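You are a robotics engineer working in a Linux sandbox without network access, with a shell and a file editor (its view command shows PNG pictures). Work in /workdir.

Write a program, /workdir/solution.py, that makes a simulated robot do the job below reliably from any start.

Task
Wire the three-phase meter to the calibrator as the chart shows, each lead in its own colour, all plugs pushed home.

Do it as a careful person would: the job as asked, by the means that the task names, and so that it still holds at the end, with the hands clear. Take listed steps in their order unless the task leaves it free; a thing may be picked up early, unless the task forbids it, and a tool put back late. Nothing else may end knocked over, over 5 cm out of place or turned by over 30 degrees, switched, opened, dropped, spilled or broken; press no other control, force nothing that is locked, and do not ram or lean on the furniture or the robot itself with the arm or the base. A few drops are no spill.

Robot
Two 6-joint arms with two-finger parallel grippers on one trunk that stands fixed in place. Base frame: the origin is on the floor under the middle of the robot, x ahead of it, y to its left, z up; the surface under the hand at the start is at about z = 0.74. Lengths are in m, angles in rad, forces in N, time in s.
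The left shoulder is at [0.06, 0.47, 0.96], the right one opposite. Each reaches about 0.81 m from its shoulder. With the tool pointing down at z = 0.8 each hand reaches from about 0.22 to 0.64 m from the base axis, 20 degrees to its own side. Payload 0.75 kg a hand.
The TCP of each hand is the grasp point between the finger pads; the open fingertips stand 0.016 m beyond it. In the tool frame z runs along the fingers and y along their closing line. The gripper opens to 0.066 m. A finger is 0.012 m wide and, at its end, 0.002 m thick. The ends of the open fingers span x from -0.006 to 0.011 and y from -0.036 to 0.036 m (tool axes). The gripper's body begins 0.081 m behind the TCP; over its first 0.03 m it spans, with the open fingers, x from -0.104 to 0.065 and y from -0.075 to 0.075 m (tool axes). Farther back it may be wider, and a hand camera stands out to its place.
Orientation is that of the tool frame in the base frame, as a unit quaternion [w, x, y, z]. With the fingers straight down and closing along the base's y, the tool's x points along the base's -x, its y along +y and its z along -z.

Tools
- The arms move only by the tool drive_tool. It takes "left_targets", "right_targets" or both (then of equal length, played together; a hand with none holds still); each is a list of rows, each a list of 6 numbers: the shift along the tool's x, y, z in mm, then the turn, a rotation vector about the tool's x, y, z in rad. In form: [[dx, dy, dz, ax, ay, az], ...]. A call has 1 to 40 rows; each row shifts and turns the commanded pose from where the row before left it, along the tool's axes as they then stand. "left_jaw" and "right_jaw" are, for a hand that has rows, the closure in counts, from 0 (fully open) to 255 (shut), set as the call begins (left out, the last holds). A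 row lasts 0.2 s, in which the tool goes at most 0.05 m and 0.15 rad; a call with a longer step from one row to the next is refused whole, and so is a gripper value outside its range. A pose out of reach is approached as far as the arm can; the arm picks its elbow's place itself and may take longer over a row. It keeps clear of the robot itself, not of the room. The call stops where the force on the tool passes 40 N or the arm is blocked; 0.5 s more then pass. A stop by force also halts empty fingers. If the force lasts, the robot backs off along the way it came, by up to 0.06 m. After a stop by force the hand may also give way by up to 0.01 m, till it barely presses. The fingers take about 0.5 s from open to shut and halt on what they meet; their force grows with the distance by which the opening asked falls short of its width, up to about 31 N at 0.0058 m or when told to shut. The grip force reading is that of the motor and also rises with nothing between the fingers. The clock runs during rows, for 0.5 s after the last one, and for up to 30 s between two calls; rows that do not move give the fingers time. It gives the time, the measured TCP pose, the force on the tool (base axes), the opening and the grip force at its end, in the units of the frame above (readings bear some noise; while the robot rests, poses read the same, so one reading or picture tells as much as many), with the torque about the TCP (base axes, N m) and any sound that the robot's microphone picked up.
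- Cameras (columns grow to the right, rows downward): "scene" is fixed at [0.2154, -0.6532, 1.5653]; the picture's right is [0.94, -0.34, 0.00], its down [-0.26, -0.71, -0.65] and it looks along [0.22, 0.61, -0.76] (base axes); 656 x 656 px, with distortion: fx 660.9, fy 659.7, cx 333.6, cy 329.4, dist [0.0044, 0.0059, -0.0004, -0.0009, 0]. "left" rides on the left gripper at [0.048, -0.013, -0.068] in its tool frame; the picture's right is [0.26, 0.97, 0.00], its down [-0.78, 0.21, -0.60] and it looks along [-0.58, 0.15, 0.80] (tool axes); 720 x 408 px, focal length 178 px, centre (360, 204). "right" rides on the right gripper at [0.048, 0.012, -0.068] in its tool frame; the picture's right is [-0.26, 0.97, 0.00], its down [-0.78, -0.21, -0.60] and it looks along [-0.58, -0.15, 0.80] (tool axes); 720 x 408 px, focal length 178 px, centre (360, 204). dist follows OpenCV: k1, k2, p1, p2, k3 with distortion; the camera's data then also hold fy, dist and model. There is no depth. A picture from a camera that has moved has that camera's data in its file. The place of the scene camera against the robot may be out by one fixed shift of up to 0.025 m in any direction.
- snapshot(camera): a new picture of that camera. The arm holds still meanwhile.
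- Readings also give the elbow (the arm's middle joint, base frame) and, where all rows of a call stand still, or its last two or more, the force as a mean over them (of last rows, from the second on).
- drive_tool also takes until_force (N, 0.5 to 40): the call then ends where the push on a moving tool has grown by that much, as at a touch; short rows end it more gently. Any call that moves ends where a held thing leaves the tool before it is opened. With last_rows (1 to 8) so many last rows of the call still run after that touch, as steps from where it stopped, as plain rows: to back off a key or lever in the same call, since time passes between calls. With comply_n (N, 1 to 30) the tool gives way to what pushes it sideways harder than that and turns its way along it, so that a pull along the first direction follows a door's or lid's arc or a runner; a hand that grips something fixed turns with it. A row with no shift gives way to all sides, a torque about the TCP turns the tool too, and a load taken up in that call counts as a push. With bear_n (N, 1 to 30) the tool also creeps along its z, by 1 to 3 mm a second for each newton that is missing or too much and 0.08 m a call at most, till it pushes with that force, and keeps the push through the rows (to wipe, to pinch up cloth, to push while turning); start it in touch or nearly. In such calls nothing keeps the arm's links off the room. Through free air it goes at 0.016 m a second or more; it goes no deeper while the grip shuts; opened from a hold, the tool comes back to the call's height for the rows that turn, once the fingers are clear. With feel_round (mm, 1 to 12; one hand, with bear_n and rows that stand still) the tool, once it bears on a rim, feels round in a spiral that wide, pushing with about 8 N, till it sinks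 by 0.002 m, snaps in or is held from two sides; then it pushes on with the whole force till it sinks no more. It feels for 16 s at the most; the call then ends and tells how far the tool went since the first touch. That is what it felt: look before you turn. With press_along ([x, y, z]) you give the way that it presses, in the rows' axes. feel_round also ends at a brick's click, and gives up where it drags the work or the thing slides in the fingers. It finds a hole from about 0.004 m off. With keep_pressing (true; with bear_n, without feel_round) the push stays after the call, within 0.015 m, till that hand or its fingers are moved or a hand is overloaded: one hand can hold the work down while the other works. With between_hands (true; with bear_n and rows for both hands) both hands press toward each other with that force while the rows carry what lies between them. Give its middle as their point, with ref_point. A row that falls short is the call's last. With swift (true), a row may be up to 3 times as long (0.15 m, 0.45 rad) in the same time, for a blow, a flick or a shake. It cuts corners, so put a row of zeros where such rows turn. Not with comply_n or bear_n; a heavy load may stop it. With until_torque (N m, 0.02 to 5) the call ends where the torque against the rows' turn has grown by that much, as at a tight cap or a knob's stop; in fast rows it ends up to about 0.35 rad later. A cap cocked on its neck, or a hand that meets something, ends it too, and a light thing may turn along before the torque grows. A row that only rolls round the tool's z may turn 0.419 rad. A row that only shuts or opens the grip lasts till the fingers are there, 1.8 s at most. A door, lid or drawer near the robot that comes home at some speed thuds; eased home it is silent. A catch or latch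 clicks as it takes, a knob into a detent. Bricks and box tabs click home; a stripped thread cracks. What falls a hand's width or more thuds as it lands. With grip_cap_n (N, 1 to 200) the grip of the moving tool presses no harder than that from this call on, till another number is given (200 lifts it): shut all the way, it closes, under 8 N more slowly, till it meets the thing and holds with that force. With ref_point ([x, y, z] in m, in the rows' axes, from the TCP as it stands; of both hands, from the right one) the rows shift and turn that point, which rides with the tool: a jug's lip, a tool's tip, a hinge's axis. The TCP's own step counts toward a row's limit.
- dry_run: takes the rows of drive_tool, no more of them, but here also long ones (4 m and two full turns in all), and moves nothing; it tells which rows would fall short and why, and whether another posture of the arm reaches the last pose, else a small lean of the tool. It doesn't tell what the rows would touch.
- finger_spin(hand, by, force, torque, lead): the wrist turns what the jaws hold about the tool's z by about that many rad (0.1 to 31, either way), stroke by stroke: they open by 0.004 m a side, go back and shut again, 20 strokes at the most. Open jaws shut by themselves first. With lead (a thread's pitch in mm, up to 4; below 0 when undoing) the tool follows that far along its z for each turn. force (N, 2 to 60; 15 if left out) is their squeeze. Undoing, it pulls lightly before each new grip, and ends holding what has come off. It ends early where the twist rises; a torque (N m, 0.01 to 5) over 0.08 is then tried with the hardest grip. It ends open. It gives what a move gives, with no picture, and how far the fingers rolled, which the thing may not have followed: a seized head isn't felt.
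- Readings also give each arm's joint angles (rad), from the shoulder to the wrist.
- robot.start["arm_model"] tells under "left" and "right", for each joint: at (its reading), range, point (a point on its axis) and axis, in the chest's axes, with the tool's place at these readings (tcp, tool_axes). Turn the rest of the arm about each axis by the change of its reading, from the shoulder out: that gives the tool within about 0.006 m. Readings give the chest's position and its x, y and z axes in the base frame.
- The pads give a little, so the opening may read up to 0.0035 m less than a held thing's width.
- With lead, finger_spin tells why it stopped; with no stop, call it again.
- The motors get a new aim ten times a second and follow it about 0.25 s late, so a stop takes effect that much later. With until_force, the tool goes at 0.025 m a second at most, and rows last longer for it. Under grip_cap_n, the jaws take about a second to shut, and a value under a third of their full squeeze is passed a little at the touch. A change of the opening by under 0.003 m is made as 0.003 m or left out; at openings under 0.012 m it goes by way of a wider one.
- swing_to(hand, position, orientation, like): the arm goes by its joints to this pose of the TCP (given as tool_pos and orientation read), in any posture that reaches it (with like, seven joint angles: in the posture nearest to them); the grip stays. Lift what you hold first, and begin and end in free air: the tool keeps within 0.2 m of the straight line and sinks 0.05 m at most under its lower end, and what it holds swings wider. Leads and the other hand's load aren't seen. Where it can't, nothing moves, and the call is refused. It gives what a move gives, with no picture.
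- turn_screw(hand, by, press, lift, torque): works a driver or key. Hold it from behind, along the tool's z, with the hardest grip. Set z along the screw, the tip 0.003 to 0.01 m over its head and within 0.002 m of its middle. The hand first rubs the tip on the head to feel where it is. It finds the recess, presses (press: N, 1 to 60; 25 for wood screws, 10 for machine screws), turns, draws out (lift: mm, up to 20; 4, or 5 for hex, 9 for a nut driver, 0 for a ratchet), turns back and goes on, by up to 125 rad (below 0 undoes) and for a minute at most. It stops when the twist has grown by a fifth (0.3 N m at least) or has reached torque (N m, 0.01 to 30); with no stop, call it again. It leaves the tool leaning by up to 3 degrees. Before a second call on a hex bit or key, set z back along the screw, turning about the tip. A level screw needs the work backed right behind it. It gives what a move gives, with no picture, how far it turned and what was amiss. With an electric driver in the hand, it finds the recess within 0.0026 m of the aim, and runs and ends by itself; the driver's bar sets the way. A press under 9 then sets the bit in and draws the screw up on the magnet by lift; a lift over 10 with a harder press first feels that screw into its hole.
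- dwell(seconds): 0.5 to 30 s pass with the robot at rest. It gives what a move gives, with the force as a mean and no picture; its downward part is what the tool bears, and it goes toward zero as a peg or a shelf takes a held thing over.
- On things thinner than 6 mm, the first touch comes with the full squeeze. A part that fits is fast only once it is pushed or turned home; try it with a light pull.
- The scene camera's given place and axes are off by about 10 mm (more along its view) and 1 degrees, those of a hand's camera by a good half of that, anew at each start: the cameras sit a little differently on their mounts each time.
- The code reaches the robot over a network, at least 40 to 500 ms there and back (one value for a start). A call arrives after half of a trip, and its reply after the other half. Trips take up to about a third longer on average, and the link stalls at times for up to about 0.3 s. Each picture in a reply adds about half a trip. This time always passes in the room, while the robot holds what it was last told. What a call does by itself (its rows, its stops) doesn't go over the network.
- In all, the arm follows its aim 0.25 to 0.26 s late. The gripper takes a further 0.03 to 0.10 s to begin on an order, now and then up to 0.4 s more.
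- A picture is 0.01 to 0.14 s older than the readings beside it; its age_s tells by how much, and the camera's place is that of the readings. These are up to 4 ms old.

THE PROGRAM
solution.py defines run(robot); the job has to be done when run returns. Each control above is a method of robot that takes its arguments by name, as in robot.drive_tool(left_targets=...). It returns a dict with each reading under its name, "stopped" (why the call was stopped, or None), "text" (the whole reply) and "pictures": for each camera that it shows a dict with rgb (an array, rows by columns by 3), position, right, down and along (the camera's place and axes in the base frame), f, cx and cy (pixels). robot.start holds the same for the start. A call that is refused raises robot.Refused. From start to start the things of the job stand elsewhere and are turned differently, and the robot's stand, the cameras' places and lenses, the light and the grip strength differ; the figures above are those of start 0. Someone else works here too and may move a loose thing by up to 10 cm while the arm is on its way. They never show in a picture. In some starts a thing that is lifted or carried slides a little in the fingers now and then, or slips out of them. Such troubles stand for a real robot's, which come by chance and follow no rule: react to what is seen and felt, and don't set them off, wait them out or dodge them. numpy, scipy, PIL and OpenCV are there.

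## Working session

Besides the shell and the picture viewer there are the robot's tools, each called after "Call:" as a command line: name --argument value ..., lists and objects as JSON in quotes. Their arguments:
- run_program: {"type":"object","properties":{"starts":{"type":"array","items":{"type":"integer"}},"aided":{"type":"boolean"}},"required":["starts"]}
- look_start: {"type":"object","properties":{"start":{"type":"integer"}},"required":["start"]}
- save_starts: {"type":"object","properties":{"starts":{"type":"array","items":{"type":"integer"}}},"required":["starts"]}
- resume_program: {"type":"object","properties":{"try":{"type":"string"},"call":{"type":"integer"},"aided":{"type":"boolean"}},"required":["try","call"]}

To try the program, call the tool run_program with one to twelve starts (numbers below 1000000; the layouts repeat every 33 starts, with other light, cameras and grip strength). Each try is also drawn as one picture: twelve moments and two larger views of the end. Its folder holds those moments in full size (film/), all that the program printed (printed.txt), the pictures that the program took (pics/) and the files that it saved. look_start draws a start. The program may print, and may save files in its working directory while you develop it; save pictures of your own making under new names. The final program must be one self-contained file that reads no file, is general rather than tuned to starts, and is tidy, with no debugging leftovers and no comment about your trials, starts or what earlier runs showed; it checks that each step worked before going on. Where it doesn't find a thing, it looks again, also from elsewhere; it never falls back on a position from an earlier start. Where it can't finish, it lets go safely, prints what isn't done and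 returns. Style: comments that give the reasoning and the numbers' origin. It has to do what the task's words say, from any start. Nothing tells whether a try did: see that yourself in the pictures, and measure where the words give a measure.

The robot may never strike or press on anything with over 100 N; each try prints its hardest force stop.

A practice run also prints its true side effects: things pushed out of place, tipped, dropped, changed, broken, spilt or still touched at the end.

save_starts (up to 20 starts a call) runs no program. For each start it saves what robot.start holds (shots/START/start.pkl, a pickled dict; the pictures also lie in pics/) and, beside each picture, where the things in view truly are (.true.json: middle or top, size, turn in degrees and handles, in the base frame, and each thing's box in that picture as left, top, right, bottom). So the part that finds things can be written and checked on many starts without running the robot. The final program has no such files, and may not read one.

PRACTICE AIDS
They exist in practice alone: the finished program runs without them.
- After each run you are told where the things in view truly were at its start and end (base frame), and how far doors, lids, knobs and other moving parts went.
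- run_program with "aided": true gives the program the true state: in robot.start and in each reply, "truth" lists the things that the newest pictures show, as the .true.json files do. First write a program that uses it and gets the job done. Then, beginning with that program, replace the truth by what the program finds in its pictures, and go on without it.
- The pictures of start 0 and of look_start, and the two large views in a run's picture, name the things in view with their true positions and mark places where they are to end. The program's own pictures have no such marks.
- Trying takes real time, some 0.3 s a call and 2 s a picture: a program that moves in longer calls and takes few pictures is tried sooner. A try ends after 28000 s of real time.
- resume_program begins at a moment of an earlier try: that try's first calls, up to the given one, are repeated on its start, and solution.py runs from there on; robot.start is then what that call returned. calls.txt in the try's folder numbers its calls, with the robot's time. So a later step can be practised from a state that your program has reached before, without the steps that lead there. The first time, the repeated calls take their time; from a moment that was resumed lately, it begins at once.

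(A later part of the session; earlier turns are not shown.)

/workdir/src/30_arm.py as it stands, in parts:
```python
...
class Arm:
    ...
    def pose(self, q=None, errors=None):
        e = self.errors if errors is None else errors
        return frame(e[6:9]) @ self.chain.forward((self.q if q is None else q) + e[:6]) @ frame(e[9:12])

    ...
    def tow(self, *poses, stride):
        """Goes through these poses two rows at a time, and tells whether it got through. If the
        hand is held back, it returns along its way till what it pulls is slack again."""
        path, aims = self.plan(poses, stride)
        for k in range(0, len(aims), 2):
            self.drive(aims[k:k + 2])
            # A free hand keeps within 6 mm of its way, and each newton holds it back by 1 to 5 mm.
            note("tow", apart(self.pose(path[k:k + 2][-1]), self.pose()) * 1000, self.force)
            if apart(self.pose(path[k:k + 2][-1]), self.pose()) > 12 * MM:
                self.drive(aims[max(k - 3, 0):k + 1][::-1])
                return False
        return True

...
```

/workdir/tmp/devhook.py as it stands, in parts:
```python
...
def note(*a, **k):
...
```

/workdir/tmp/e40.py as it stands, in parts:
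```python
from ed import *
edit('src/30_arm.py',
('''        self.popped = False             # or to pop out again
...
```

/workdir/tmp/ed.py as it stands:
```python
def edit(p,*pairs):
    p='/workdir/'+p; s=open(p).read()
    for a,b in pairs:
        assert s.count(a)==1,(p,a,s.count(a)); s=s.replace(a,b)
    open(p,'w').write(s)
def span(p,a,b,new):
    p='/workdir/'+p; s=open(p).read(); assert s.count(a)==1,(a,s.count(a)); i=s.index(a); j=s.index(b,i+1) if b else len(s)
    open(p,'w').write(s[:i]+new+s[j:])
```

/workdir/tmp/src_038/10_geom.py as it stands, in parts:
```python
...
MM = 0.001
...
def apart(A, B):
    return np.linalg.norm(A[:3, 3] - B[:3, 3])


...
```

View /workdir/runs/040_start1234/film.png

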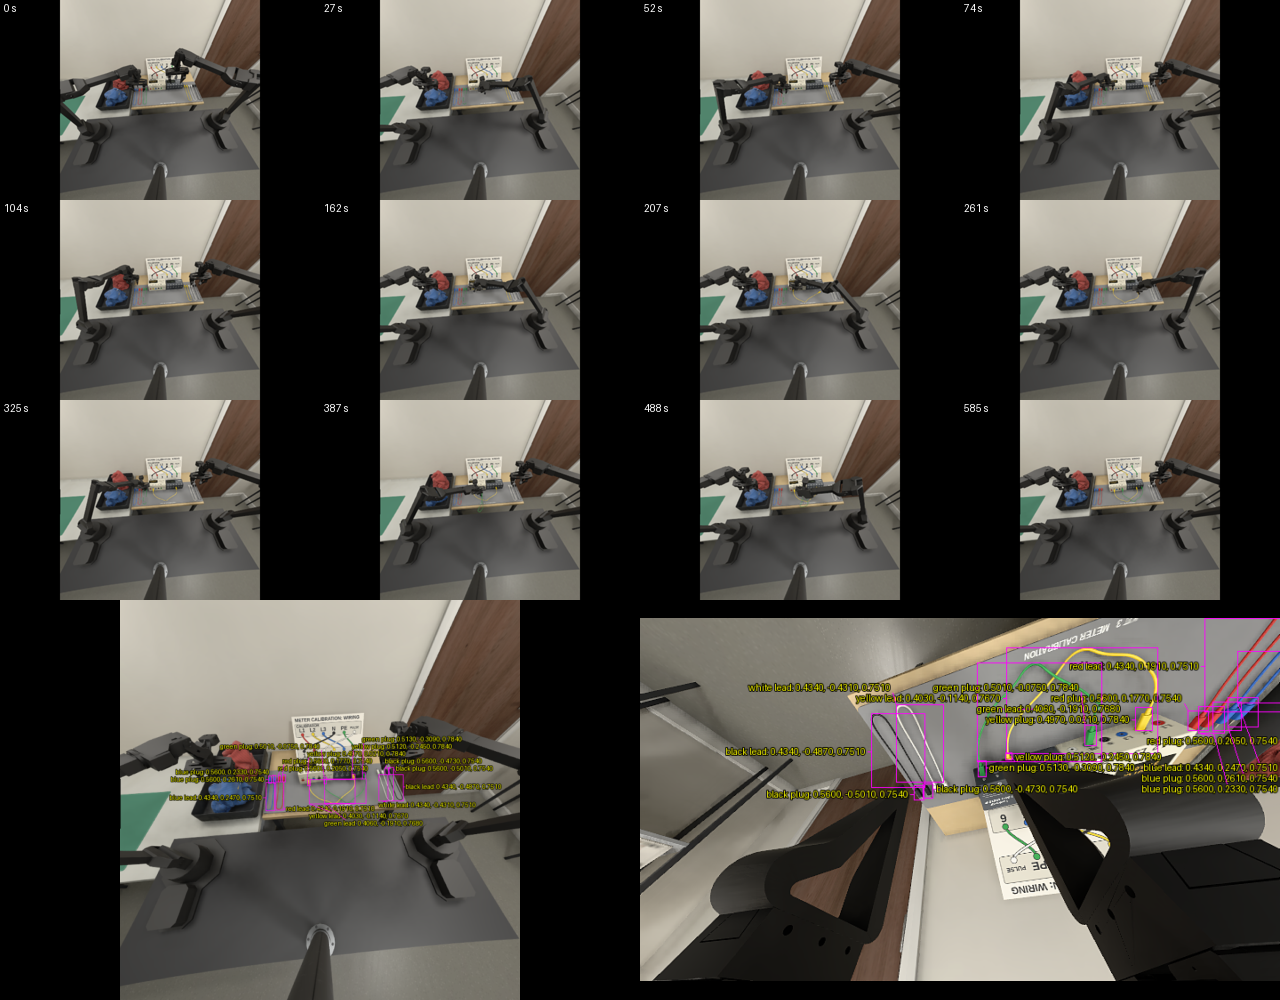

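```bash
cd /workdir && python - <<'EOF'
import glob,re,numpy as np
F=[];G={}
for f in glob.glob('runs/0[23]*/note.txt'):
    if int(f[5:8])<27: continue
    for l in open(f):
        w=l.split()
        if len(w)>3 and w[2]=='glide': F.append(np.linalg.norm([float(v) for v in re.findall(r'\[([^\]]*)\]',l)[0].split()]))
        if len(w)>3 and w[2]=='shut': G.setdefault(f[5:-9],[]).append(float(w[3])*1000)
print(np.percentile(F,[50,90,99,100]))
for k,v in sorted(G.items()): print(k,np.unique(np.round(v,1),return_counts=True))
EOF
cd tmp && python - <<'EOF'
from ed import *
edit('src/30_arm.py',
('''            # A free hand keeps within 6 mm of its way, and each newton holds it back by 1 to 5 mm.
            note("tow", apart(self.pose(path[k:k + 2][-1]), self.pose()) * 1000, self.force)
            if apart(self.pose(path[k:k + 2][-1]), self.pose()) > 12 * MM:
''','''            lag = apart(self.pose(path[k:k + 2][-1]), self.pose())
            note("tow", lag * 1000, self.force)
            if lag > 12 * MM or np.linalg.norm(self.force) > 13:      # about twice what friction makes
'''))
EOF
cd .. && ./build.sh tmp/devhook.py tmp/run1.py && cat summ.py && python -c "
print([n for m,n in zip([0,1,2,3,5,7,9,13,17,24,8,12],range(12)) for n in [33*(150+37*n)+m]])"
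```

```text
[4.2        5.78013607 6.81133429 7.40945342]
027_start2 (array([11.8, 12. ]), array([9, 6]))
027_start4 (array([11.9, 12.1, 12.4, 12.6]), array([6, 8, 1, 1]))
027_start7 (array([12.]), array([16]))
027_start9 (array([11.9, 12.2]), array([14,  2]))
028_start11 (array([11.8, 12. ]), array([14,  2]))
028_start12 (array([11.8, 11.9, 12. , 12.1]), array([5, 6, 4, 1]))
028_start6 (array([11.8, 12. ]), array([9, 6]))
028_start8 (array([12. , 12.2, 12.7]), array([14,  1,  1]))
029_start10 (array([11.9]), array([16]))
029_start1005 (array([11.9]), array([15]))
029_start108 (array([12. , 12.2, 12.3, 12.6]), array([5, 9, 2, 1]))
029_start14 (array([11.8, 12. ]), array([ 4, 12]))
029_start15 (array([11.8, 12.2]), array([11,  7]))
029_start2022 (array([11.9, 12.1]), array([8, 8]))
029_start215 (array([12. , 12.2]), array([11,  4]))
029_start331 (array([11.8, 12. ]), array([7, 9]))
029_start34 (array([11.8, 12.1]), array([15,  2]))
029_start38 (array([11.9, 12.2]), array([14,  2]))
029_start467 (array([12. , 12.2, 13.5]), array([9, 7, 1]))
029_start73 (array([12.]), array([16]))
030_start10 (array([11.9]), array([15]))
030_start15 (array([11.8, 12.2]), array([ 7, 10]))
030_start331 (array([11.8, 12. ]), array([9, 8]))
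030_start467 (array([12. , 12.2, 12.7]), array([11,  4,  1]))
033_start10 (array([11.9]), array([15]))
033_start108 (array([12. , 12.2, 12.3, 12.5]), array([4, 9, 2, 1]))
033_start15 (array([11.8, 12.2]), array([10,  5]))
033_start34 (array([11.8, 12.1]), array([9, 7]))
034_start34 (array([11.8]), array([3]))
036_start137 (array([12.1]), array([3]))
038_start1234 (array([11.9]), array([4]))
039_start1234 (array([11.9]), array([1]))
import sys,re,glob
for d in sorted(glob.glob(f'/workdir/runs/{sys.argv[1]}*')):
    L=open(d+'/note.txt').read().split('\n'); out=[]; lev=e=None; fin=[]; ex=[]; last=False; nck=sum('checkpoint' in l for l in L); ck=0
    for l in L:
        w=l.split()
        if len(w)<3: continue
        k=w[2]
        if k=='checkpoint': ck+=1
        if k=='close': close=w[-1]; z=w[6]
        if k=='enter': e='(%s,%s)'%(w[4],w[5]); out.append('e'+e)
        if k=='push': lev=w[3]+('' if w[-1]=='True' else '!')
        if k=='examine': ex.append(w[-3][:4])
        if k=='laid': out.append('LAY')
        if k=='in' and w[4]=='2': out.append('slid?')
        if k=='judged':
            o='%s%s %s'%(w[3][:3],w[4],'?' if w[6]=='None' else '%.1f'%(float(w[6])*1000))+('' if w[5]=='True' else ' NOT')+('' if len(ex)==1 else 'x%d'%len(ex))
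            fin.append(o) if ck==nck else out.append('%sN %s;'%(lev,o)); ex=[]
        if k.startswith('TROUBLE') or 'pop' in l or 'thud' in l: out.append('**'+w[0]+' '+' '.join(w[2:])[:90]+'**')
    print(d[14:],' '.join(out)); print('    final:',', '.join(fin))
[4950, 6172, 7394, 8616, 9839, 11062, 12285, 13510, 14735, 15963, 17168, 18393]
```

Call:
run_program --starts '[4950,6172,7394,8616,9839,11062,12285,13510,14735,15963,17168,18393]'

```text
start 4950: the program ran to its end; ended at 1167 s after 650 calls; force stops 0; side effects: none; picture: runs/041_start4950/film.png
truly, at the start (base frame, m): red lead middle [0.434, 0.241, 0.751]; red plug middle [0.559, 0.255, 0.754], turned -90.0 degrees; red plug middle [0.559, 0.227, 0.754], turned -90.0 degrees; yellow lead middle [0.434, -0.325, 0.751]; yellow plug middle [0.559, -0.311, 0.754], turned -90.0 degrees; yellow plug middle [0.559, -0.339, 0.754], turned -90.0 degrees; blue lead middle [0.434, 0.297, 0.751]; blue plug middle [0.559, 0.311, 0.754], turned -90.0 degrees; blue plug middle [0.559, 0.283, 0.754], turned -90.0 degrees; black lead middle [0.434, -0.437, 0.751]; black plug middle [0.559, -0.423, 0.754], turned -90.0 degrees; black plug middle [0.559, -0.451, 0.754], turned -90.0 degrees; green lead middle [0.434, 0.185, 0.751]; green plug middle [0.559, 0.199, 0.754], turned -90.0 degrees; green plug middle [0.559, 0.171, 0.754], turned -90.0 degrees; white lead middle [0.434, -0.381, 0.751]
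truly, at the end (base frame, m): red lead middle [0.409, -0.008, 0.767]; red plug middle [0.515, 0.115, 0.784], turned -90.0 degrees; red plug middle [0.515, -0.126, 0.784], turned -90.0 degrees; yellow lead middle [0.416, -0.051, 0.766]; yellow plug middle [0.515, 0.083, 0.784], turned -90.0 degrees; yellow plug middle [0.515, -0.19, 0.784], turned -91.0 degrees; blue lead middle [0.415, -0.088, 0.77]; blue plug middle [0.515, 0.051, 0.784], turned -89.0 degrees; blue plug middle [0.515, -0.222, 0.784], turned -91.0 degrees; black lead middle [0.401, -0.036, 0.771]; black plug middle [0.515, -0.094, 0.784], turned -90.0 degrees; black plug middle [0.515, 0.019, 0.784], turned -90.0 degrees; green lead middle [0.409, -0.139, 0.767]; green plug middle [0.515, -0.013, 0.784], turned -90.0 degrees; green plug middle [0.515, -0.254, 0.784], turned -90.0 degrees; white lead middle [0.394, -0.096, 0.767]
all twelve plugs are home

start 6172: the program ran to its end; ended at 1250 s after 689 calls; force stops 0; side effects: none; picture: runs/041_start6172/film.png
truly, at the start (base frame, m): red lead middle [0.434, 0.291, 0.751]; red plug middle [0.559, 0.305, 0.754], turned -90.0 degrees; red plug middle [0.559, 0.277, 0.754], turned -90.0 degrees; yellow lead middle [0.434, -0.275, 0.751]; yellow plug middle [0.559, -0.261, 0.754], turned -90.0 degrees; yellow plug middle [0.559, -0.289, 0.754], turned -90.0 degrees; blue lead middle [0.434, 0.347, 0.751]; blue plug middle [0.559, 0.361, 0.754], turned -90.0 degrees; blue plug middle [0.559, 0.333, 0.754], turned -90.0 degrees; black lead middle [0.434, -0.387, 0.751]; black plug middle [0.559, -0.373, 0.754], turned -90.0 degrees; black plug middle [0.559, -0.401, 0.754], turned -90.0 degrees; green lead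 middle [0.434, 0.235, 0.751]; green plug middle [0.559, 0.249, 0.754], turned -90.0 degrees; green plug middle [0.559, 0.221, 0.754], turned -90.0 degrees; white lead middle [0.434, -0.331, 0.751]
truly, at the end (base frame, m): red lead middle [0.408, 0.04, 0.767]; red plug middle [0.515, 0.164, 0.784], turned -90.0 degrees; red plug middle [0.515, -0.076, 0.784], turned -91.0 degrees; yellow lead middle [0.416, -0.001, 0.766]; yellow plug middle [0.515, 0.132, 0.784], turned -90.0 degrees; yellow plug middle [0.514, -0.14, 0.784], turned -91.0 degrees; blue lead middle [0.414, -0.033, 0.772]; blue plug middle [0.515, 0.1, 0.784], turned -90.0 degrees; blue plug middle [0.514, -0.172, 0.784], turned -80.0 degrees; black lead middle [0.401, 0.004, 0.771]; black plug middle [0.515, -0.044, 0.784], turned -90.0 degrees; black plug middle [0.515, 0.068, 0.784], turned -90.0 degrees; green lead middle [0.408, -0.086, 0.766]; green plug middle [0.515, 0.036, 0.784], turned -90.0 degrees; green plug middle [0.514, -0.204, 0.784], turned -91.0 degrees; white lead middle [0.393, -0.042, 0.769]
all twelve plugs are home

start 7394: the program ran to its end; ended at 1325 s after 629 calls; force stops 0; side effects: none; picture: runs/041_start7394/film.png
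truly, at the start (base frame, m): red lead middle [0.434, 0.191, 0.751]; red plug middle [0.559, 0.205, 0.754], turned -90.0 degrees; red plug middle [0.559, 0.177, 0.754], turned -90.0 degrees; yellow lead middle [0.434, -0.375, 0.751]; yellow plug middle [0.559, -0.361, 0.754], turned -90.0 degrees; yellow plug middle [0.559, -0.389, 0.754], turned -90.0 degrees; blue lead middle [0.434, 0.247, 0.751]; blue plug middle [0.559, 0.261, 0.754], turned -90.0 degrees; blue plug middle [0.559, 0.233, 0.754], turned -90.0 degrees; black lead middle [0.434, -0.487, 0.751]; black plug middle [0.559, -0.473, 0.754], turned -90.0 degrees; black plug middle [0.559, -0.501, 0.754], turned -90.0 degrees; green lead middle [0.434, 0.135, 0.751]; green plug middle [0.559, 0.149, 0.754], turned -90.0 degrees; green plug middle [0.559, 0.121, 0.754], turned -90.0 degrees; white lead middle [0.434, -0.431, 0.751]
truly, at the end (base frame, m): red lead middle [0.409, -0.057, 0.767]; red plug middle [0.515, 0.065, 0.784], turned -90.0 degrees; red plug middle [0.515, -0.175, 0.784], turned -90.0 degrees; yellow lead middle [0.416, -0.1, 0.766]; yellow plug middle [0.515, 0.033, 0.784], turned -89.0 degrees; yellow plug middle [0.515, -0.239, 0.784], turned -91.0 degrees; blue lead middle [0.415, -0.137, 0.77]; blue plug middle [0.515, 0.001, 0.784], turned -90.0 degrees; blue plug middle [0.515, -0.271, 0.784], turned -91.0 degrees; black lead middle [0.401, -0.085, 0.772]; black plug middle [0.515, -0.143, 0.784], turned -90.0 degrees; black plug middle [0.515, -0.031, 0.784], turned -90.0 degrees; green lead middle [0.408, -0.187, 0.767]; green plug middle [0.515, -0.063, 0.784], turned -90.0 degrees; green plug middle [0.515, -0.303, 0.784], turned -90.0 degrees; white lead middle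 [0.393, -0.145, 0.767]
all twelve plugs are home

start 8616: the program ran to its end; ended at 1064 s after 619 calls; force stops 0; side effects: none; picture: runs/041_start8616/film.png
truly, at the start (base frame, m): red lead middle [0.434, 0.191, 0.751]; red plug middle [0.559, 0.205, 0.754], turned -90.0 degrees; red plug middle [0.559, 0.177, 0.754], turned -90.0 degrees; yellow lead middle [0.434, -0.375, 0.751]; yellow plug middle [0.559, -0.361, 0.754], turned -90.0 degrees; yellow plug middle [0.559, -0.389, 0.754], turned -90.0 degrees; blue lead middle [0.434, 0.247, 0.751]; blue plug middle [0.559, 0.261, 0.754], turned -90.0 degrees; blue plug middle [0.559, 0.233, 0.754], turned -90.0 degrees; black lead middle [0.434, -0.487, 0.751]; black plug middle [0.559, -0.473, 0.754], turned -90.0 degrees; black plug middle [0.559, -0.501, 0.754], turned -90.0 degrees; green lead middle [0.434, 0.135, 0.751]; green plug middle [0.559, 0.149, 0.754], turned -90.0 degrees; green plug middle [0.559, 0.121, 0.754], turned -90.0 degrees; white lead middle [0.434, -0.431, 0.751]
truly, at the end (base frame, m): red lead middle [0.408, -0.058, 0.767]; red plug middle [0.515, 0.065, 0.784], turned -90.0 degrees; red plug middle [0.514, -0.175, 0.784], turned -91.0 degrees; yellow lead middle [0.416, -0.1, 0.766]; yellow plug middle [0.515, 0.033, 0.784], turned -89.0 degrees; yellow plug middle [0.514, -0.239, 0.784], turned -91.0 degrees; blue lead middle [0.414, -0.137, 0.77]; blue plug middle [0.515, 0.001, 0.784], turned -90.0 degrees; blue plug middle [0.514, -0.271, 0.784], turned -91.0 degrees; black lead middle [0.4, -0.086, 0.772]; black plug middle [0.515, -0.143, 0.784], turned -90.0 degrees; black plug middle [0.515, -0.03, 0.784], turned -90.0 degrees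; green lead middle [0.407, -0.187, 0.767]; green plug middle [0.515, -0.063, 0.784], turned -90.0 degrees; green plug middle [0.514, -0.303, 0.784], turned -91.0 degrees; white lead middle [0.393, -0.144, 0.767]
all twelve plugs are home

start 9839: the program ran to its end; ended at 1245 s after 665 calls; force stops 0; side effects: none; picture: runs/041_start9839/film.png
truly, at the start (base frame, m): red lead middle [0.434, 0.341, 0.751]; red plug middle [0.559, 0.355, 0.754], turned -90.0 degrees; red plug middle [0.559, 0.327, 0.754], turned -90.0 degrees; yellow lead middle [0.434, -0.225, 0.751]; yellow plug middle [0.559, -0.211, 0.754], turned -90.0 degrees; yellow plug middle [0.559, -0.239, 0.754], turned -90.0 degrees; blue lead middle [0.434, 0.397, 0.751]; blue plug middle [0.559, 0.411, 0.754], turned -90.0 degrees; blue plug middle [0.559, 0.383, 0.754], turned -90.0 degrees; black lead middle [0.434, -0.337, 0.751]; black plug middle [0.559, -0.323, 0.754], turned -90.0 degrees; black plug middle [0.559, -0.351, 0.754], turned -90.0 degrees; green lead middle [0.434, 0.285, 0.751]; green plug middle [0.559, 0.299, 0.754], turned -90.0 degrees; green plug middle [0.559, 0.271, 0.754], turned -90.0 degrees; white lead middle [0.434, -0.281, 0.751]
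truly, at the end (base frame, m): red lead middle [0.409, 0.091, 0.767]; red plug middle [0.515, 0.215, 0.784], turned -90.0 degrees; red plug middle [0.515, -0.025, 0.784], turned -91.0 degrees; yellow lead middle [0.415, 0.048, 0.766]; yellow plug middle [0.515, 0.183, 0.784], turned -89.0 degrees; yellow plug middle [0.515, -0.089, 0.784], turned -91.0 degrees; blue lead middle [0.415, 0.014, 0.771]; blue plug middle [0.515, 0.151, 0.784], turned -90.0 degrees; blue plug middle [0.515, -0.121, 0.784], turned -91.0 degrees; black lead middle [0.403, 0.052, 0.77]; black plug middle [0.515, 0.007, 0.784], turned -90.0 degrees; black plug middle [0.515, 0.119, 0.784], turned -90.0 degrees; green lead middle [0.408, -0.035, 0.767]; green plug middle [0.515, 0.087, 0.784], turned -90.0 degrees; green plug middle [0.514, -0.153, 0.784], turned -91.0 degrees; white lead middle [0.394, 0.011, 0.767]
all twelve plugs are home

start 11062: the program ran to its end; ended at 1113 s after 651 calls; force stops 0; side effects: none; picture: runs/041_start11062/film.png
truly, at the start (base frame, m): red lead middle [0.434, 0.241, 0.751]; red plug middle [0.559, 0.255, 0.754], turned -90.0 degrees; red plug middle [0.559, 0.227, 0.754], turned -90.0 degrees; yellow lead middle [0.434, -0.325, 0.751]; yellow plug middle [0.559, -0.311, 0.754], turned -90.0 degrees; yellow plug middle [0.559, -0.339, 0.754], turned -90.0 degrees; blue lead middle [0.434, 0.297, 0.751]; blue plug middle [0.559, 0.311, 0.754], turned -90.0 degrees; blue plug middle [0.559, 0.283, 0.754], turned -90.0 degrees; black lead middle [0.434, -0.437, 0.751]; black plug middle [0.559, -0.423, 0.754], turned -90.0 degrees; black plug middle [0.559, -0.451, 0.754], turned -90.0 degrees; green lead middle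 [0.434, 0.185, 0.751]; green plug middle [0.559, 0.199, 0.754], turned -90.0 degrees; green plug middle [0.559, 0.171, 0.754], turned -90.0 degrees; white lead middle [0.434, -0.381, 0.751]
truly, at the end (base frame, m): red lead middle [0.408, -0.008, 0.767]; red plug middle [0.514, 0.115, 0.784], turned -90.0 degrees; red plug middle [0.514, -0.126, 0.784], turned -90.0 degrees; yellow lead middle [0.415, -0.051, 0.766]; yellow plug middle [0.514, 0.083, 0.784], turned -90.0 degrees; yellow plug middle [0.514, -0.19, 0.784], turned -90.0 degrees; blue lead middle [0.414, -0.088, 0.77]; blue plug middle [0.514, 0.05, 0.784], turned -89.0 degrees; blue plug middle [0.514, -0.222, 0.784], turned -90.0 degrees; black lead middle [0.4, -0.036, 0.771]; black plug middle [0.514, -0.094, 0.784], turned -90.0 degrees; black plug middle [0.514, 0.019, 0.784], turned -90.0 degrees; green lead middle [0.407, -0.14, 0.767]; green plug middle [0.513, -0.014, 0.784], turned -90.0 degrees; green plug middle [0.514, -0.254, 0.784], turned -90.0 degrees; white lead middle [0.393, -0.095, 0.767]
all twelve plugs are home

start 12285: the program ran to its end; ended at 1546 s after 698 calls; force stops 0; side effects: none; picture: runs/041_start12285/film.png
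truly, at the start (base frame, m): red lead middle [0.433, 0.341, 0.751]; red plug middle [0.559, 0.355, 0.754], turned -90.0 degrees; red plug middle [0.559, 0.327, 0.754], turned -90.0 degrees; yellow lead middle [0.434, -0.225, 0.751]; yellow plug middle [0.56, -0.211, 0.754], turned -90.0 degrees; yellow plug middle [0.56, -0.239, 0.754], turned -90.0 degrees; blue lead middle [0.433, 0.397, 0.751]; blue plug middle [0.559, 0.411, 0.754], turned -90.0 degrees; blue plug middle [0.559, 0.383, 0.754], turned -90.0 degrees; black lead middle [0.434, -0.337, 0.751]; black plug middle [0.56, -0.323, 0.754], turned -90.0 degrees; black plug middle [0.56, -0.351, 0.754], turned -90.0 degrees; green lead middle [0.433, 0.285, 0.751]; green plug middle [0.559, 0.299, 0.754], turned -90.0 degrees; green plug middle [0.559, 0.271, 0.754], turned -90.0 degrees; white lead middle [0.434, -0.281, 0.751]
truly, at the end (base frame, m): red lead middle [0.409, 0.091, 0.767]; red plug middle [0.515, 0.215, 0.784], turned -90.0 degrees; red plug middle [0.514, -0.027, 0.784], turned -91.0 degrees; yellow lead middle [0.416, 0.047, 0.766]; yellow plug middle [0.515, 0.183, 0.784], turned -89.0 degrees; yellow plug middle [0.515, -0.091, 0.784], turned -90.0 degrees; blue lead middle [0.415, 0.012, 0.77]; blue plug middle [0.515, 0.151, 0.784], turned -90.0 degrees; blue plug middle [0.515, -0.123, 0.784], turned -90.0 degrees; black lead middle [0.403, 0.051, 0.771]; black plug middle [0.515, 0.005, 0.784], turned -90.0 degrees; black plug middle [0.515, 0.119, 0.784], turned -89.0 degrees; green lead middle [0.409, -0.036, 0.767]; green plug middle [0.515, 0.087, 0.784], turned -90.0 degrees; green plug middle [0.514, -0.155, 0.784], turned -90.0 degrees; white lead middle [0.394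, 0.008, 0.767]
no hand can take the black plug where it lies
all twelve plugs are home

start 13510: the program ran to its end; ended at 1074 s after 619 calls; force stops 0; side effects: none; picture: runs/041_start13510/film.png
truly, at the start (base frame, m): red lead middle [0.434, 0.191, 0.751]; red plug middle [0.559, 0.205, 0.754], turned -90.0 degrees; red plug middle [0.559, 0.177, 0.754], turned -90.0 degrees; yellow lead middle [0.434, -0.375, 0.751]; yellow plug middle [0.559, -0.361, 0.754], turned -90.0 degrees; yellow plug middle [0.559, -0.389, 0.754], turned -90.0 degrees; blue lead middle [0.434, 0.247, 0.751]; blue plug middle [0.559, 0.261, 0.754], turned -90.0 degrees; blue plug middle [0.559, 0.233, 0.754], turned -90.0 degrees; black lead middle [0.434, -0.487, 0.751]; black plug middle [0.559, -0.473, 0.754], turned -90.0 degrees; black plug middle [0.559, -0.501, 0.754], turned -90.0 degrees; green lead middle [0.434, 0.135, 0.751]; green plug middle [0.559, 0.149, 0.754], turned -90.0 degrees; green plug middle [0.559, 0.121, 0.754], turned -90.0 degrees; white lead middle [0.434, -0.431, 0.751]
truly, at the end (base frame, m): red lead middle [0.409, -0.057, 0.767]; red plug middle [0.515, 0.065, 0.784], turned -90.0 degrees; red plug middle [0.515, -0.176, 0.784], turned -91.0 degrees; yellow lead middle [0.416, -0.101, 0.766]; yellow plug middle [0.515, 0.033, 0.784], turned -90.0 degrees; yellow plug middle [0.515, -0.24, 0.784], turned -91.0 degrees; blue lead middle [0.415, -0.137, 0.77]; blue plug middle [0.515, 0.001, 0.784], turned -90.0 degrees; blue plug middle [0.514, -0.272, 0.784], turned -91.0 degrees; black lead middle [0.401, -0.086, 0.771]; black plug middle [0.515, -0.144, 0.784], turned -90.0 degrees; black plug middle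 [0.515, -0.031, 0.784], turned -90.0 degrees; green lead middle [0.408, -0.187, 0.767]; green plug middle [0.515, -0.063, 0.784], turned -90.0 degrees; green plug middle [0.514, -0.304, 0.784], turned -91.0 degrees; white lead middle [0.393, -0.144, 0.766]
all twelve plugs are home

start 14735: the program ran to its end; ended at 1149 s after 619 calls; force stops 0; side effects: none; picture: runs/041_start14735/film.png
truly, at the start (base frame, m): red lead middle [0.434, 0.191, 0.751]; red plug middle [0.559, 0.205, 0.754], turned -90.0 degrees; red plug middle [0.559, 0.177, 0.754], turned -90.0 degrees; yellow lead middle [0.434, -0.375, 0.751]; yellow plug middle [0.559, -0.361, 0.754], turned -90.0 degrees; yellow plug middle [0.559, -0.389, 0.754], turned -90.0 degrees; blue lead middle [0.434, 0.247, 0.751]; blue plug middle [0.559, 0.261, 0.754], turned -90.0 degrees; blue plug middle [0.559, 0.233, 0.754], turned -90.0 degrees; black lead middle [0.434, -0.487, 0.751]; black plug middle [0.559, -0.473, 0.754], turned -90.0 degrees; black plug middle [0.559, -0.501, 0.754], turned -90.0 degrees; green lead middle [0.434, 0.135, 0.751]; green plug middle [0.559, 0.149, 0.754], turned -90.0 degrees; green plug middle [0.559, 0.121, 0.754], turned -90.0 degrees; white lead middle [0.434, -0.431, 0.751]
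truly, at the end (base frame, m): red lead middle [0.408, -0.058, 0.767]; red plug middle [0.514, 0.065, 0.784], turned -90.0 degrees; red plug middle [0.515, -0.176, 0.784], turned -90.0 degrees; yellow lead middle [0.416, -0.101, 0.766]; yellow plug middle [0.515, 0.033, 0.784], turned -89.0 degrees; yellow plug middle [0.514, -0.24, 0.784], turned -91.0 degrees; blue lead middle [0.414, -0.137, 0.771]; blue plug middle [0.514, 0.001, 0.784], turned -90.0 degrees; blue plug middle [0.514, -0.272, 0.784], turned -90.0 degrees; black lead middle [0.4, -0.086, 0.772]; black plug middle [0.515, -0.144, 0.784], turned -90.0 degrees; black plug middle [0.515, -0.03, 0.784], turned -90.0 degrees; green lead middle [0.408, -0.187, 0.767]; green plug middle [0.514, -0.063, 0.784], turned -90.0 degrees; green plug middle [0.514, -0.304, 0.784], turned -90.0 degrees; white lead middle [0.393, -0.146, 0.767]
all twelve plugs are home

start 15963: the program ran to its end; ended at 1127 s after 646 calls; force stops 0; side effects: none; picture: runs/041_start15963/film.png
truly, at the start (base frame, m): red lead middle [0.433, 0.241, 0.751]; red plug middle [0.559, 0.255, 0.754], turned -90.0 degrees; red plug middle [0.559, 0.227, 0.754], turned -90.0 degrees; yellow lead middle [0.434, -0.325, 0.751]; yellow plug middle [0.56, -0.311, 0.754], turned -90.0 degrees; yellow plug middle [0.56, -0.339, 0.754], turned -90.0 degrees; blue lead middle [0.433, 0.297, 0.751]; blue plug middle [0.559, 0.311, 0.754], turned -90.0 degrees; blue plug middle [0.559, 0.283, 0.754], turned -90.0 degrees; black lead middle [0.434, -0.437, 0.751]; black plug middle [0.56, -0.423, 0.754], turned -90.0 degrees; black plug middle [0.56, -0.451, 0.754], turned -90.0 degrees; green lead middle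 [0.433, 0.185, 0.751]; green plug middle [0.559, 0.199, 0.754], turned -90.0 degrees; green plug middle [0.559, 0.171, 0.754], turned -90.0 degrees; white lead middle [0.434, -0.381, 0.751]
truly, at the end (base frame, m): red lead middle [0.408, -0.007, 0.767]; red plug middle [0.514, 0.115, 0.784], turned -90.0 degrees; red plug middle [0.514, -0.125, 0.784], turned -91.0 degrees; yellow lead middle [0.415, -0.05, 0.766]; yellow plug middle [0.514, 0.083, 0.784], turned -90.0 degrees; yellow plug middle [0.514, -0.189, 0.784], turned -91.0 degrees; blue lead middle [0.414, -0.087, 0.77]; blue plug middle [0.514, 0.051, 0.784], turned -90.0 degrees; blue plug middle [0.514, -0.221, 0.784], turned -91.0 degrees; black lead middle [0.4, -0.035, 0.771]; black plug middle [0.514, -0.093, 0.784], turned -90.0 degrees; black plug middle [0.514, 0.019, 0.784], turned -90.0 degrees; green lead middle [0.408, -0.138, 0.767]; green plug middle [0.514, -0.013, 0.784], turned -90.0 degrees; green plug middle [0.514, -0.253, 0.784], turned -90.0 degrees; white lead middle [0.392, -0.095, 0.766]
all twelve plugs are home

start 17168: the program ran to its end; ended at 1264 s after 671 calls; force stops 0; side effects: none; picture: runs/041_start17168/film.png
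truly, at the start (base frame, m): red lead middle [0.434, 0.291, 0.751]; red plug middle [0.559, 0.305, 0.754], turned -90.0 degrees; red plug middle [0.559, 0.277, 0.754], turned -90.0 degrees; yellow lead middle [0.434, -0.275, 0.751]; yellow plug middle [0.559, -0.261, 0.754], turned -90.0 degrees; yellow plug middle [0.559, -0.289, 0.754], turned -90.0 degrees; blue lead middle [0.434, 0.347, 0.751]; blue plug middle [0.559, 0.361, 0.754], turned -90.0 degrees; blue plug middle [0.559, 0.333, 0.754], turned -90.0 degrees; black lead middle [0.434, -0.387, 0.751]; black plug middle [0.559, -0.373, 0.754], turned -90.0 degrees; black plug middle [0.559, -0.401, 0.754], turned -90.0 degrees; green lead middle [0.434, 0.235, 0.751]; green plug middle [0.559, 0.249, 0.754], turned -90.0 degrees; green plug middle [0.559, 0.221, 0.754], turned -90.0 degrees; white lead middle [0.434, -0.331, 0.751]
truly, at the end (base frame, m): red lead middle [0.408, 0.041, 0.767]; red plug middle [0.515, 0.164, 0.784], turned -90.0 degrees; red plug middle [0.515, -0.076, 0.784], turned -91.0 degrees; yellow lead middle [0.415, -0.002, 0.767]; yellow plug middle [0.515, 0.132, 0.784], turned -90.0 degrees; yellow plug middle [0.515, -0.14, 0.784], turned -91.0 degrees; blue lead middle [0.415, -0.037, 0.77]; blue plug middle [0.515, 0.1, 0.784], turned -90.0 degrees; blue plug middle [0.515, -0.172, 0.784], turned -90.0 degrees; black lead middle [0.403, 0.001, 0.771]; black plug middle [0.515, -0.044, 0.784], turned -90.0 degrees; black plug middle [0.515, 0.069, 0.784], turned -90.0 degrees; green lead middle [0.408, -0.086, 0.767]; green plug middle [0.515, 0.036, 0.784], turned -90.0 degrees; green plug middle [0.514, -0.204, 0.784], turned -90.0 degrees; white lead middle [0.394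, -0.041, 0.767]
all twelve plugs are home

start 18393: the program ran to its end; ended at 1225 s after 661 calls; force stops 0; side effects: none; picture: runs/041_start18393/film.png
truly, at the start (base frame, m): red lead middle [0.433, 0.341, 0.751]; red plug middle [0.559, 0.355, 0.754], turned -90.0 degrees; red plug middle [0.559, 0.327, 0.754], turned -90.0 degrees; yellow lead middle [0.434, -0.225, 0.751]; yellow plug middle [0.56, -0.211, 0.754], turned -90.0 degrees; yellow plug middle [0.56, -0.239, 0.754], turned -90.0 degrees; blue lead middle [0.433, 0.397, 0.751]; blue plug middle [0.559, 0.411, 0.754], turned -90.0 degrees; blue plug middle [0.559, 0.383, 0.754], turned -90.0 degrees; black lead middle [0.434, -0.337, 0.751]; black plug middle [0.56, -0.323, 0.754], turned -90.0 degrees; black plug middle [0.56, -0.351, 0.754], turned -90.0 degrees; green lead middle [0.433, 0.285, 0.751]; green plug middle [0.559, 0.299, 0.754], turned -90.0 degrees; green plug middle [0.559, 0.271, 0.754], turned -90.0 degrees; white lead middle [0.434, -0.281, 0.751]
truly, at the end (base frame, m): red lead middle [0.408, 0.091, 0.767]; red plug middle [0.514, 0.215, 0.784], turned -90.0 degrees; red plug middle [0.514, -0.025, 0.784], turned -91.0 degrees; yellow lead middle [0.415, 0.048, 0.766]; yellow plug middle [0.515, 0.183, 0.784], turned -90.0 degrees; yellow plug middle [0.514, -0.089, 0.784], turned -91.0 degrees; blue lead middle [0.414, 0.014, 0.771]; blue plug middle [0.515, 0.151, 0.784], turned -90.0 degrees; blue plug middle [0.514, -0.121, 0.784], turned -91.0 degrees; black lead middle [0.403, 0.051, 0.77]; black plug middle [0.515, 0.006, 0.784], turned -90.0 degrees; black plug middle [0.515, 0.119, 0.784], turned -90.0 degrees; green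 lead middle [0.408, -0.036, 0.766]; green plug middle [0.515, 0.087, 0.784], turned -90.0 degrees; green plug middle [0.514, -0.153, 0.784], turned -91.0 degrees; white lead middle [0.394, 0.01, 0.767]
all twelve plugs are home
```

```bash
cd /workdir && cp -r src tmp/src_041; python summ.py 041 | sed -E 's/e\([^)]*\) //g'; cat runs/041*/note.txt | awk '$3=="tow"{print $4}' | sort -n | tail -3; grep -h " tow " runs/041*/note.txt | python -c "
import sys,re,numpy as np
print(np.sort([np.linalg.norm([float(v) for v in re.findall(r'\[([^\]]*)\]',l)[0].split()]) for l in sys.stdin])[-5:])"
```

```text
041_start11062 LAY 14N yel1 0.3; 17N yel0 -0.9; LAY 11N gre0 0.6; 11N gre1 -0.2; LAY 11N red0 -0.7; 11N red1 0.8; LAY 11N blu0 -0.1; 11N blu1 1.3; 17N whi0 -0.2; 11N whi1 -0.3; 11N bla1 1.0; 11N bla0 -2.5;
    final: gre1 0.9, blu1 1.5, yel1 1.0, whi1 0.4, red1 1.4, bla1 0.2, whi0 -1.0, gre0 -0.1, bla0 -1.0, blu0 -0.9, yel0 -0.4, red0 -1.7
041_start12285 LAY 11N yel1 -0.1; 14N yel0 -0.9; LAY 11N gre0 -0.9; 17N gre1 -0.1; 14N red1 2.1x3; 11N red0 -0.9; LAY 11N blu0 -0.5; 11N blu1 0.5; 20N whi0 -1.0; 11N whi1 -0.5; 11N bla1 0.1; LAY **613 TROUBLE no hand can take the black plug where it lies** 11N bla0 -1.1;
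    final: red0 -1.5, yel0 0.2, blu0 -0.2, bla0 -1.3, gre0 -0.0, whi0 0.2, bla1 -0.7, red1 0.9, whi1 -1.0, yel1 0.9, blu1 0.5, gre1 0.4
041_start13510 14N yel0 -0.9; 11N yel1 0.0; LAY 11N gre0 -2.0; 11N gre1 0.2; LAY 20N red0 -1.5; 11N red1 1.1; LAY 17N blu0 -0.9; 14N blu1 -0.6; 14N whi0 -0.5; 11N whi1 0.6; 14N bla1 0.6; 14N bla0 -0.8;
    final: gre1 0.6, blu1 0.8, yel1 1.6, whi1 0.4, red1 1.6, bla1 -0.0, whi0 -0.3, gre0 -0.4, bla0 -1.1, blu0 -0.6, yel0 -0.4, red0 -1.2
041_start14735 14N yel0 -0.7; 11N yel1 0.7; LAY 11N gre0 -0.9; 11N gre1 0.5; LAY 14N red0 -0.9; 14N red1 1.0; LAY 11N blu0 -0.1; 11N blu1 1.3; 11N whi0 0.8; 11N whi1 0.2; 11N bla1 0.5; 14N bla0 -0.7;
    final: gre1 0.7, blu1 2.0x3, yel1 1.3, whi1 0.3, red1 1.3, bla1 0.7, whi0 -0.4, gre0 -0.4, bla0 -1.0, blu0 -0.4, yel0 -0.3, red0 -1.6
041_start15963 LAY 11N yel1 1.8; 11N yel0 -1.0; LAY 11N gre0 -1.0; 8N gre1 0.6; LAY 11N red0 -1.3; 11N red1 2.0; LAY 11N blu0 -0.8; 14N blu1 2.0; 11N whi0 1.2; 11N whi1 0.1; 14N bla1 1.4; 11N bla0 -0.4;
    final: gre1 0.8, blu1 1.7, yel1 0.7x2, whi1 0.0, red1 2.0, bla1 0.5, whi0 1.1, gre0 -0.2, bla0 0.2x2, blu0 -0.7, yel0 0.1, red0 -0.9
041_start17168 LAY 11N yel1 1.2; 20N yel0 -0.7; LAY 11N gre0 -0.9; 8N gre1 1.4; 11N red1 1.3; 17N red0 -0.2; LAY 17N blu0 0.4; 14N blu1 1.2; 14N whi0 -1.4; 11N whi1 0.3; 11N bla1 0.5; LAY 14N bla0 -0.3;
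    final: red0 -0.5, yel0 0.1, blu0 -0.0, bla0 -0.6, gre0 -0.3, whi0 -0.6, bla1 0.7x2, red1 0.8x2, whi1 0.1, yel1 1.9, blu1 0.5, gre1 0.4
041_start18393 LAY 11N yel1 0.5; 14N yel0 -1.3; LAY 14N gre0 -0.4; 11N gre1 0.1; 17N red1 0.6; 11N red0 -0.8; LAY 17N blu0 -0.3; 11N blu1 1.3; 11N whi0 0.0; 11N whi1 0.5; 14N bla1 0.0; LAY 11N bla0 -0.6;
    final: red0 -0.7, yel0 0.4, blu0 0.4, bla0 0.2, gre0 0.4, whi0 -0.1, bla1 0.1, red1 1.0, whi1 -0.3, yel1 1.8, blu1 1.5, gre1 1.3
041_start4950 LAY 17N yel1 0.3; 14N yel0 -0.6; LAY 17N gre0 -0.9; 17N gre1 0.4; LAY 17N red0 -0.6; 11N red1 1.1; LAY 11N blu0 0.3; slid? 14N blu1 1.4; 11N whi0 0.9; 11N whi1 0.4; 11N bla1 0.9; 14N bla0 0.4;
    final: gre1 0.6, blu1 1.4, yel1 1.3, whi1 -0.1, red1 1.2, bla1 0.6, whi0 -0.3, gre0 -0.4, bla0 -0.7, blu0 -1.0, yel0 0.4, red0 -0.8
041_start6172 LAY 11N yel1 1.3; 11N yel0 -0.3; LAY 14N gre0 -0.9; 11N gre1 -0.4; 11N red1 1.6; 17N red0 0.2; LAY 17N blu0 -0.2; 14N blu1 0.7; 14N whi0 -0.9; 11N whi1 0.8; 11N bla1 0.2; LAY 14N bla0 -0.9x2;
    final: red0 -0.8, yel0 -0.0, blu0 -0.9, bla0 -2.3, gre0 -1.2, whi0 -0.4, bla1 0.6, red1 1.1x2, whi1 0.3, yel1 1.8, blu1 1.6, gre1 0.8
041_start7394 17N yel0 -0.7; 14N yel1 0.6; LAY 11N gre0 -1.1; 11N gre1 0.3; LAY 17N red0 0.4; 14N red1 1.0; LAY 14N blu0 -0.1; 14N blu1 1.1; 11N whi0 0.8; 11N whi1 0.1; 14N bla1 0.5x2; 14N bla0 -0.3;
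    final: gre1 0.9, blu1 1.2, yel1 1.2, whi1 0.1, red1 1.7, bla1 0.3, whi0 -0.4, gre0 -0.1, bla0 -0.6, blu0 0.1, yel0 2.3x3, red0 -1.4
041_start8616 14N yel0 -1.2; 11N yel1 0.8; LAY 11N gre0 -1.1; 11N gre1 0.6; LAY 11N red0 -0.4; 11N red1 1.4; LAY 11N blu0 0.3; 11N blu1 1.2; 14N whi0 -0.5; 11N whi1 0.5; 17N bla1 -0.2; 14N bla0 -0.6;
    final: gre1 0.3, blu1 1.2, yel1 1.4, whi1 0.2, red1 1.4, bla1 0.1, whi0 -0.5, gre0 -0.1, bla0 -1.2, blu0 -0.5, yel0 0.1, red0 -0.7
041_start9839 LAY 14N yel1 0.6; 11N yel0 -0.6; LAY 11N gre0 -1.1; 14N gre1 0.9; 14N red1 0.7; 17N red0 -0.9; LAY 17N blu0 -0.4; 14N blu1 1.7; 14N whi0 -0.2; 11N whi1 0.8; 14N bla1 0.6; LAY 14N bla0 0.1;
    final: red0 -1.4, yel0 -0.1, blu0 -0.5, bla0 -0.1, gre0 -0.3, whi0 0.1, bla1 -0.3, red1 1.0, whi1 -0.2, yel1 0.4, blu1 1.5, gre1 1.4
8.672
9.548
11.6
[6.16927873 6.18627513 6.20161269 6.58634952 6.7941151 ]
```

```bash
cd /workdir && grep " tow " runs/041*/note.txt | awk '$4>6.5' | cut -c1-120; cat runs/041*/note.txt | awk '$3=="tow"{print $4}' | python -c "
import sys,numpy as np
v=np.array([float(x) for x in sys.stdin]); print(len(v),np.percentile(v,[50,90,99,99.9]))"; awk '$1>=570 && $1<=660' runs/041_start12285/note.txt | grep -v " tow " | cut -c1-190
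```

```text
runs/041_start12285/note.txt:439 982s tow 7.178 [-0.2 -0.2 -1.4]
runs/041_start12285/note.txt:601 1332s tow 7.562 [-1.7 -3.7  0.3]
runs/041_start13510/note.txt:574 1015s tow 6.692 [-2.1 -3.  -0.5]
runs/041_start14735/note.txt:573 1083s tow 6.732 [-2.8 -3.7  0.4]
runs/041_start15963/note.txt:597 1060s tow 7.053 [-1.9 -2.5  0.9]
runs/041_start15963/note.txt:599 1062s tow 7.593 [-2.9 -4.5 -0.2]
runs/041_start15963/note.txt:600 1063s tow 7.569 [-2.7 -3.8  0. ]
runs/041_start17168/note.txt:584 1123s tow 7.219 [-1.5 -3.6  0.7]
runs/041_start17168/note.txt:585 1124s tow 7.127 [-1.7 -3.   1. ]
runs/041_start17168/note.txt:586 1125s tow 8.672 [-1.5 -4.3  1.1]
runs/041_start17168/note.txt:587 1126s tow 7.665 [-1.2 -1.8  0.5]
runs/041_start17168/note.txt:588 1127s tow 6.77 [-0.1 -0.5  0.6]
runs/041_start18393/note.txt:582 1096s tow 6.99 [-2.2 -5.1  0.6]
runs/041_start6172/note.txt:589 1101s tow 6.733 [ 0.7  1.1 -0.5]
runs/041_start6172/note.txt:602 1115s tow 6.854 [-1.9 -4.6  0.1]
runs/041_start6172/note.txt:603 1116s tow 7.889 [-2.7 -3.6  0.3]
runs/041_start6172/note.txt:604 1118s tow 9.548 [-1.4 -4.1  0.5]
runs/041_start6172/note.txt:605 1118s tow 11.6 [-1.5 -5.3  0. ]
runs/041_start6172/note.txt:606 1120s tow 6.914 [0.4 0.2 1.7]
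runs/041_start7394/note.txt:583 1246s tow 6.708 [-2.1 -4.   0.4]
runs/041_start9839/note.txt:578 1104s tow 6.614 [-2.  -3.5  0.1]
runs/041_start9839/note.txt:579 1105s tow 7.051 [-1.6 -3.2 -0.5]
runs/041_start9839/note.txt:580 1106s tow 6.822 [-1.1 -3.9  0.4]
runs/041_start9839/note.txt:581 1107s tow 8.03 [-2.  -3.5  0.9]
runs/041_start9839/note.txt:582 1108s tow 6.855 [-1.1 -4.6  1. ]
runs/041_start9839/note.txt:583 1110s tow 6.989 [-2.7 -4.6  1.3]
runs/041_start9839/note.txt:584 1111s tow 7.803 [-3.5 -4.4  1. ]
runs/041_start9839/note.txt:585 1112s tow 8.239 [-1.  -3.3  0.7]
runs/041_start9839/note.txt:586 1113s tow 6.961 [-0.1  0.5  0.9]
840 [2.5695   4.9357   7.58364  9.878372]
571 1280s spot <347.4 140.0 754.3 | 0.0 0.0 90.0> 15.18
574 1288s locate 0.938 <491.3 -291.6 754.3 | 0.0 0.3 -54.9> 0.9558 <491.1 -291.4 754.2 | -1.4 1.5 -55.1>
574 1288s close black <491.3 -291.6 754.3 | 0.0 0.3 -54.9> <0.4 -0.1 -0.2 | -1.3 -0.2 -0.2> 0.8875
574 1288s cost 6.81
578 1298s down [ 0.06  1.01 -0.35] [0.2 0.9 0.6] tilt/roll [-30.   0.]
579 1299s shut 0.0119 <0.9 0.0 14.5 | -0.0 -149.4 -0.0>
603 1334s in hand black <-0.4 0.3 -0.2 | -0.1 -2.5 -0.4> 0.8846 1 0.0119
605 1338s laid black <348.9 139.4 755.9 | -10.3 -9.3 89.8> [-1.8 -3.7  1.3]
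608 1345s checkpoint
611 1354s see black 0.9375 <504.5 58.6 754.3 | 0.3 -0.3 88.2>
613 1363s locate 0.9375 <504.4 58.4 754.4 | 0.3 -0.4 87.9> 0.483 <491.2 61.1 765.4 | 55.8 45.7 95.6>
613 1363s found black <504.4 58.4 754.4 | 0.3 -0.4 87.9>
613 1363s step black 0 <504.4 58.4 754.4 | 0.3 -0.4 87.9> [2.12] left False
613 1363s TROUBLE no hand can take the black plug where it lies
613 1363s checkpoint
615 1368s see black 0.4545 <412.3 -35.3 754.3 | 0.0 0.2 -34.6>
617 1375s locate 0.2877 <416.9 -38.2 754.8 | 0.5 1.9 -35.5> 0.3846 <410.8 -26.8 770.6 | 56.1 3.2 -53.6>
617 1375s see black 0.4146 <511.3 112.0 754.2 | -0.0 -0.5 -100.5>
619 1380s locate 0.3323 <511.7 111.7 754.3 | 0.1 -0.1 -99.5> 0.3411 <505.4 105.0 769.8 | -2.7 -50.1 -98.8>
619 1380s see black 0.413 <511.7 136.2 754.4 | -0.6 -0.4 99.0>
619 1380s locate 0.3667 <511.1 134.6 755.1 | -2.8 2.2 98.5> 0.3922 <505.4 131.4 770.0 | 64.7 42.7 111.6>
621 1386s see black 0.6471 <499.4 152.9 754.2 | -0.2 -0.2 -23.0>
623 1395s locate 0.3554 <499.8 153.4 754.3 | -0.0 -0.0 -18.8> 0.5557 <477.4 138.0 777.1 | -21.5 11.6 -5.1>
623 1395s see black 0.6333 <570.8 30.4 754.2 | -0.8 -3.0 -172.9>
625 1400s locate 0.2581 <569.8 30.8 754.6 | -2.0 -0.5 -173.4> 0.3387 <567.7 30.4 757.9 | -2.7 -26.5 -170.5>
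625 1400s see black 0.6176 <516.8 144.4 754.5 | 0.4 -0.4 85.7>
625 1400s locate 0.3764 <517.5 144.9 754.8 | 1.5 -1.5 86.3> 0.4596 <509.4 138.8 762.3 | 36.9 2.2 111.1>
625 1400s see black 0.5385 <288.2 210.3 754.4 | 0.2 1.6 -91.0>
627 1406s locate 0.2135 <288.0 210.8 755.0 | -2.3 -2.0 -90.5> 0.4627 <294.9 167.0 800.7 | -15.2 -5.3 -88.9>
629 1411s see black 0.9032 <353.6 141.3 754.5 | -2.4 0.7 92.7>
631 1420s locate 0.9355 <353.4 141.0 755.8 | -5.0 3.9 92.0> 0.9684 <353.2 140.8 756.5 | -7.0 3.1 91.9>
631 1420s found black <353.4 141.0 755.8 | -5.0 3.9 92.0>
631 1420s step black 0 <353.4 141.0 755.8 | -5.0 3.9 92.0> [0.12] left True
633 1425s track 0 [3] [ 0.54 -1.15  0.    0.52] [0.04]
633 1425s ring black 0 0.9161
636 1433s locate 0.9059 <353.1 141.7 755.5 | -3.3 3.5 92.4> 0.9369 <353.2 140.9 756.5 | -2.0 4.3 92.5>
636 1433s close black <353.1 141.7 755.5 | -3.3 3.5 92.4> <0.8 0.3 -0.1 | 0.8 -1.3 0.4> 0.95
636 1433s cost 0
640 1442s down [-0.54  0.04 -1.46] [-0.8  0.6  0.6] tilt/roll [-22.   0.]
641 1443s shut 0.0119 <1.4 0.0 14.5 | -0.0 -153.7 -0.0>
657 1466s in hand black <0.6 0.4 0.0 | 0.1 0.1 -0.4> 0.9818 0.9434 0.0119
```

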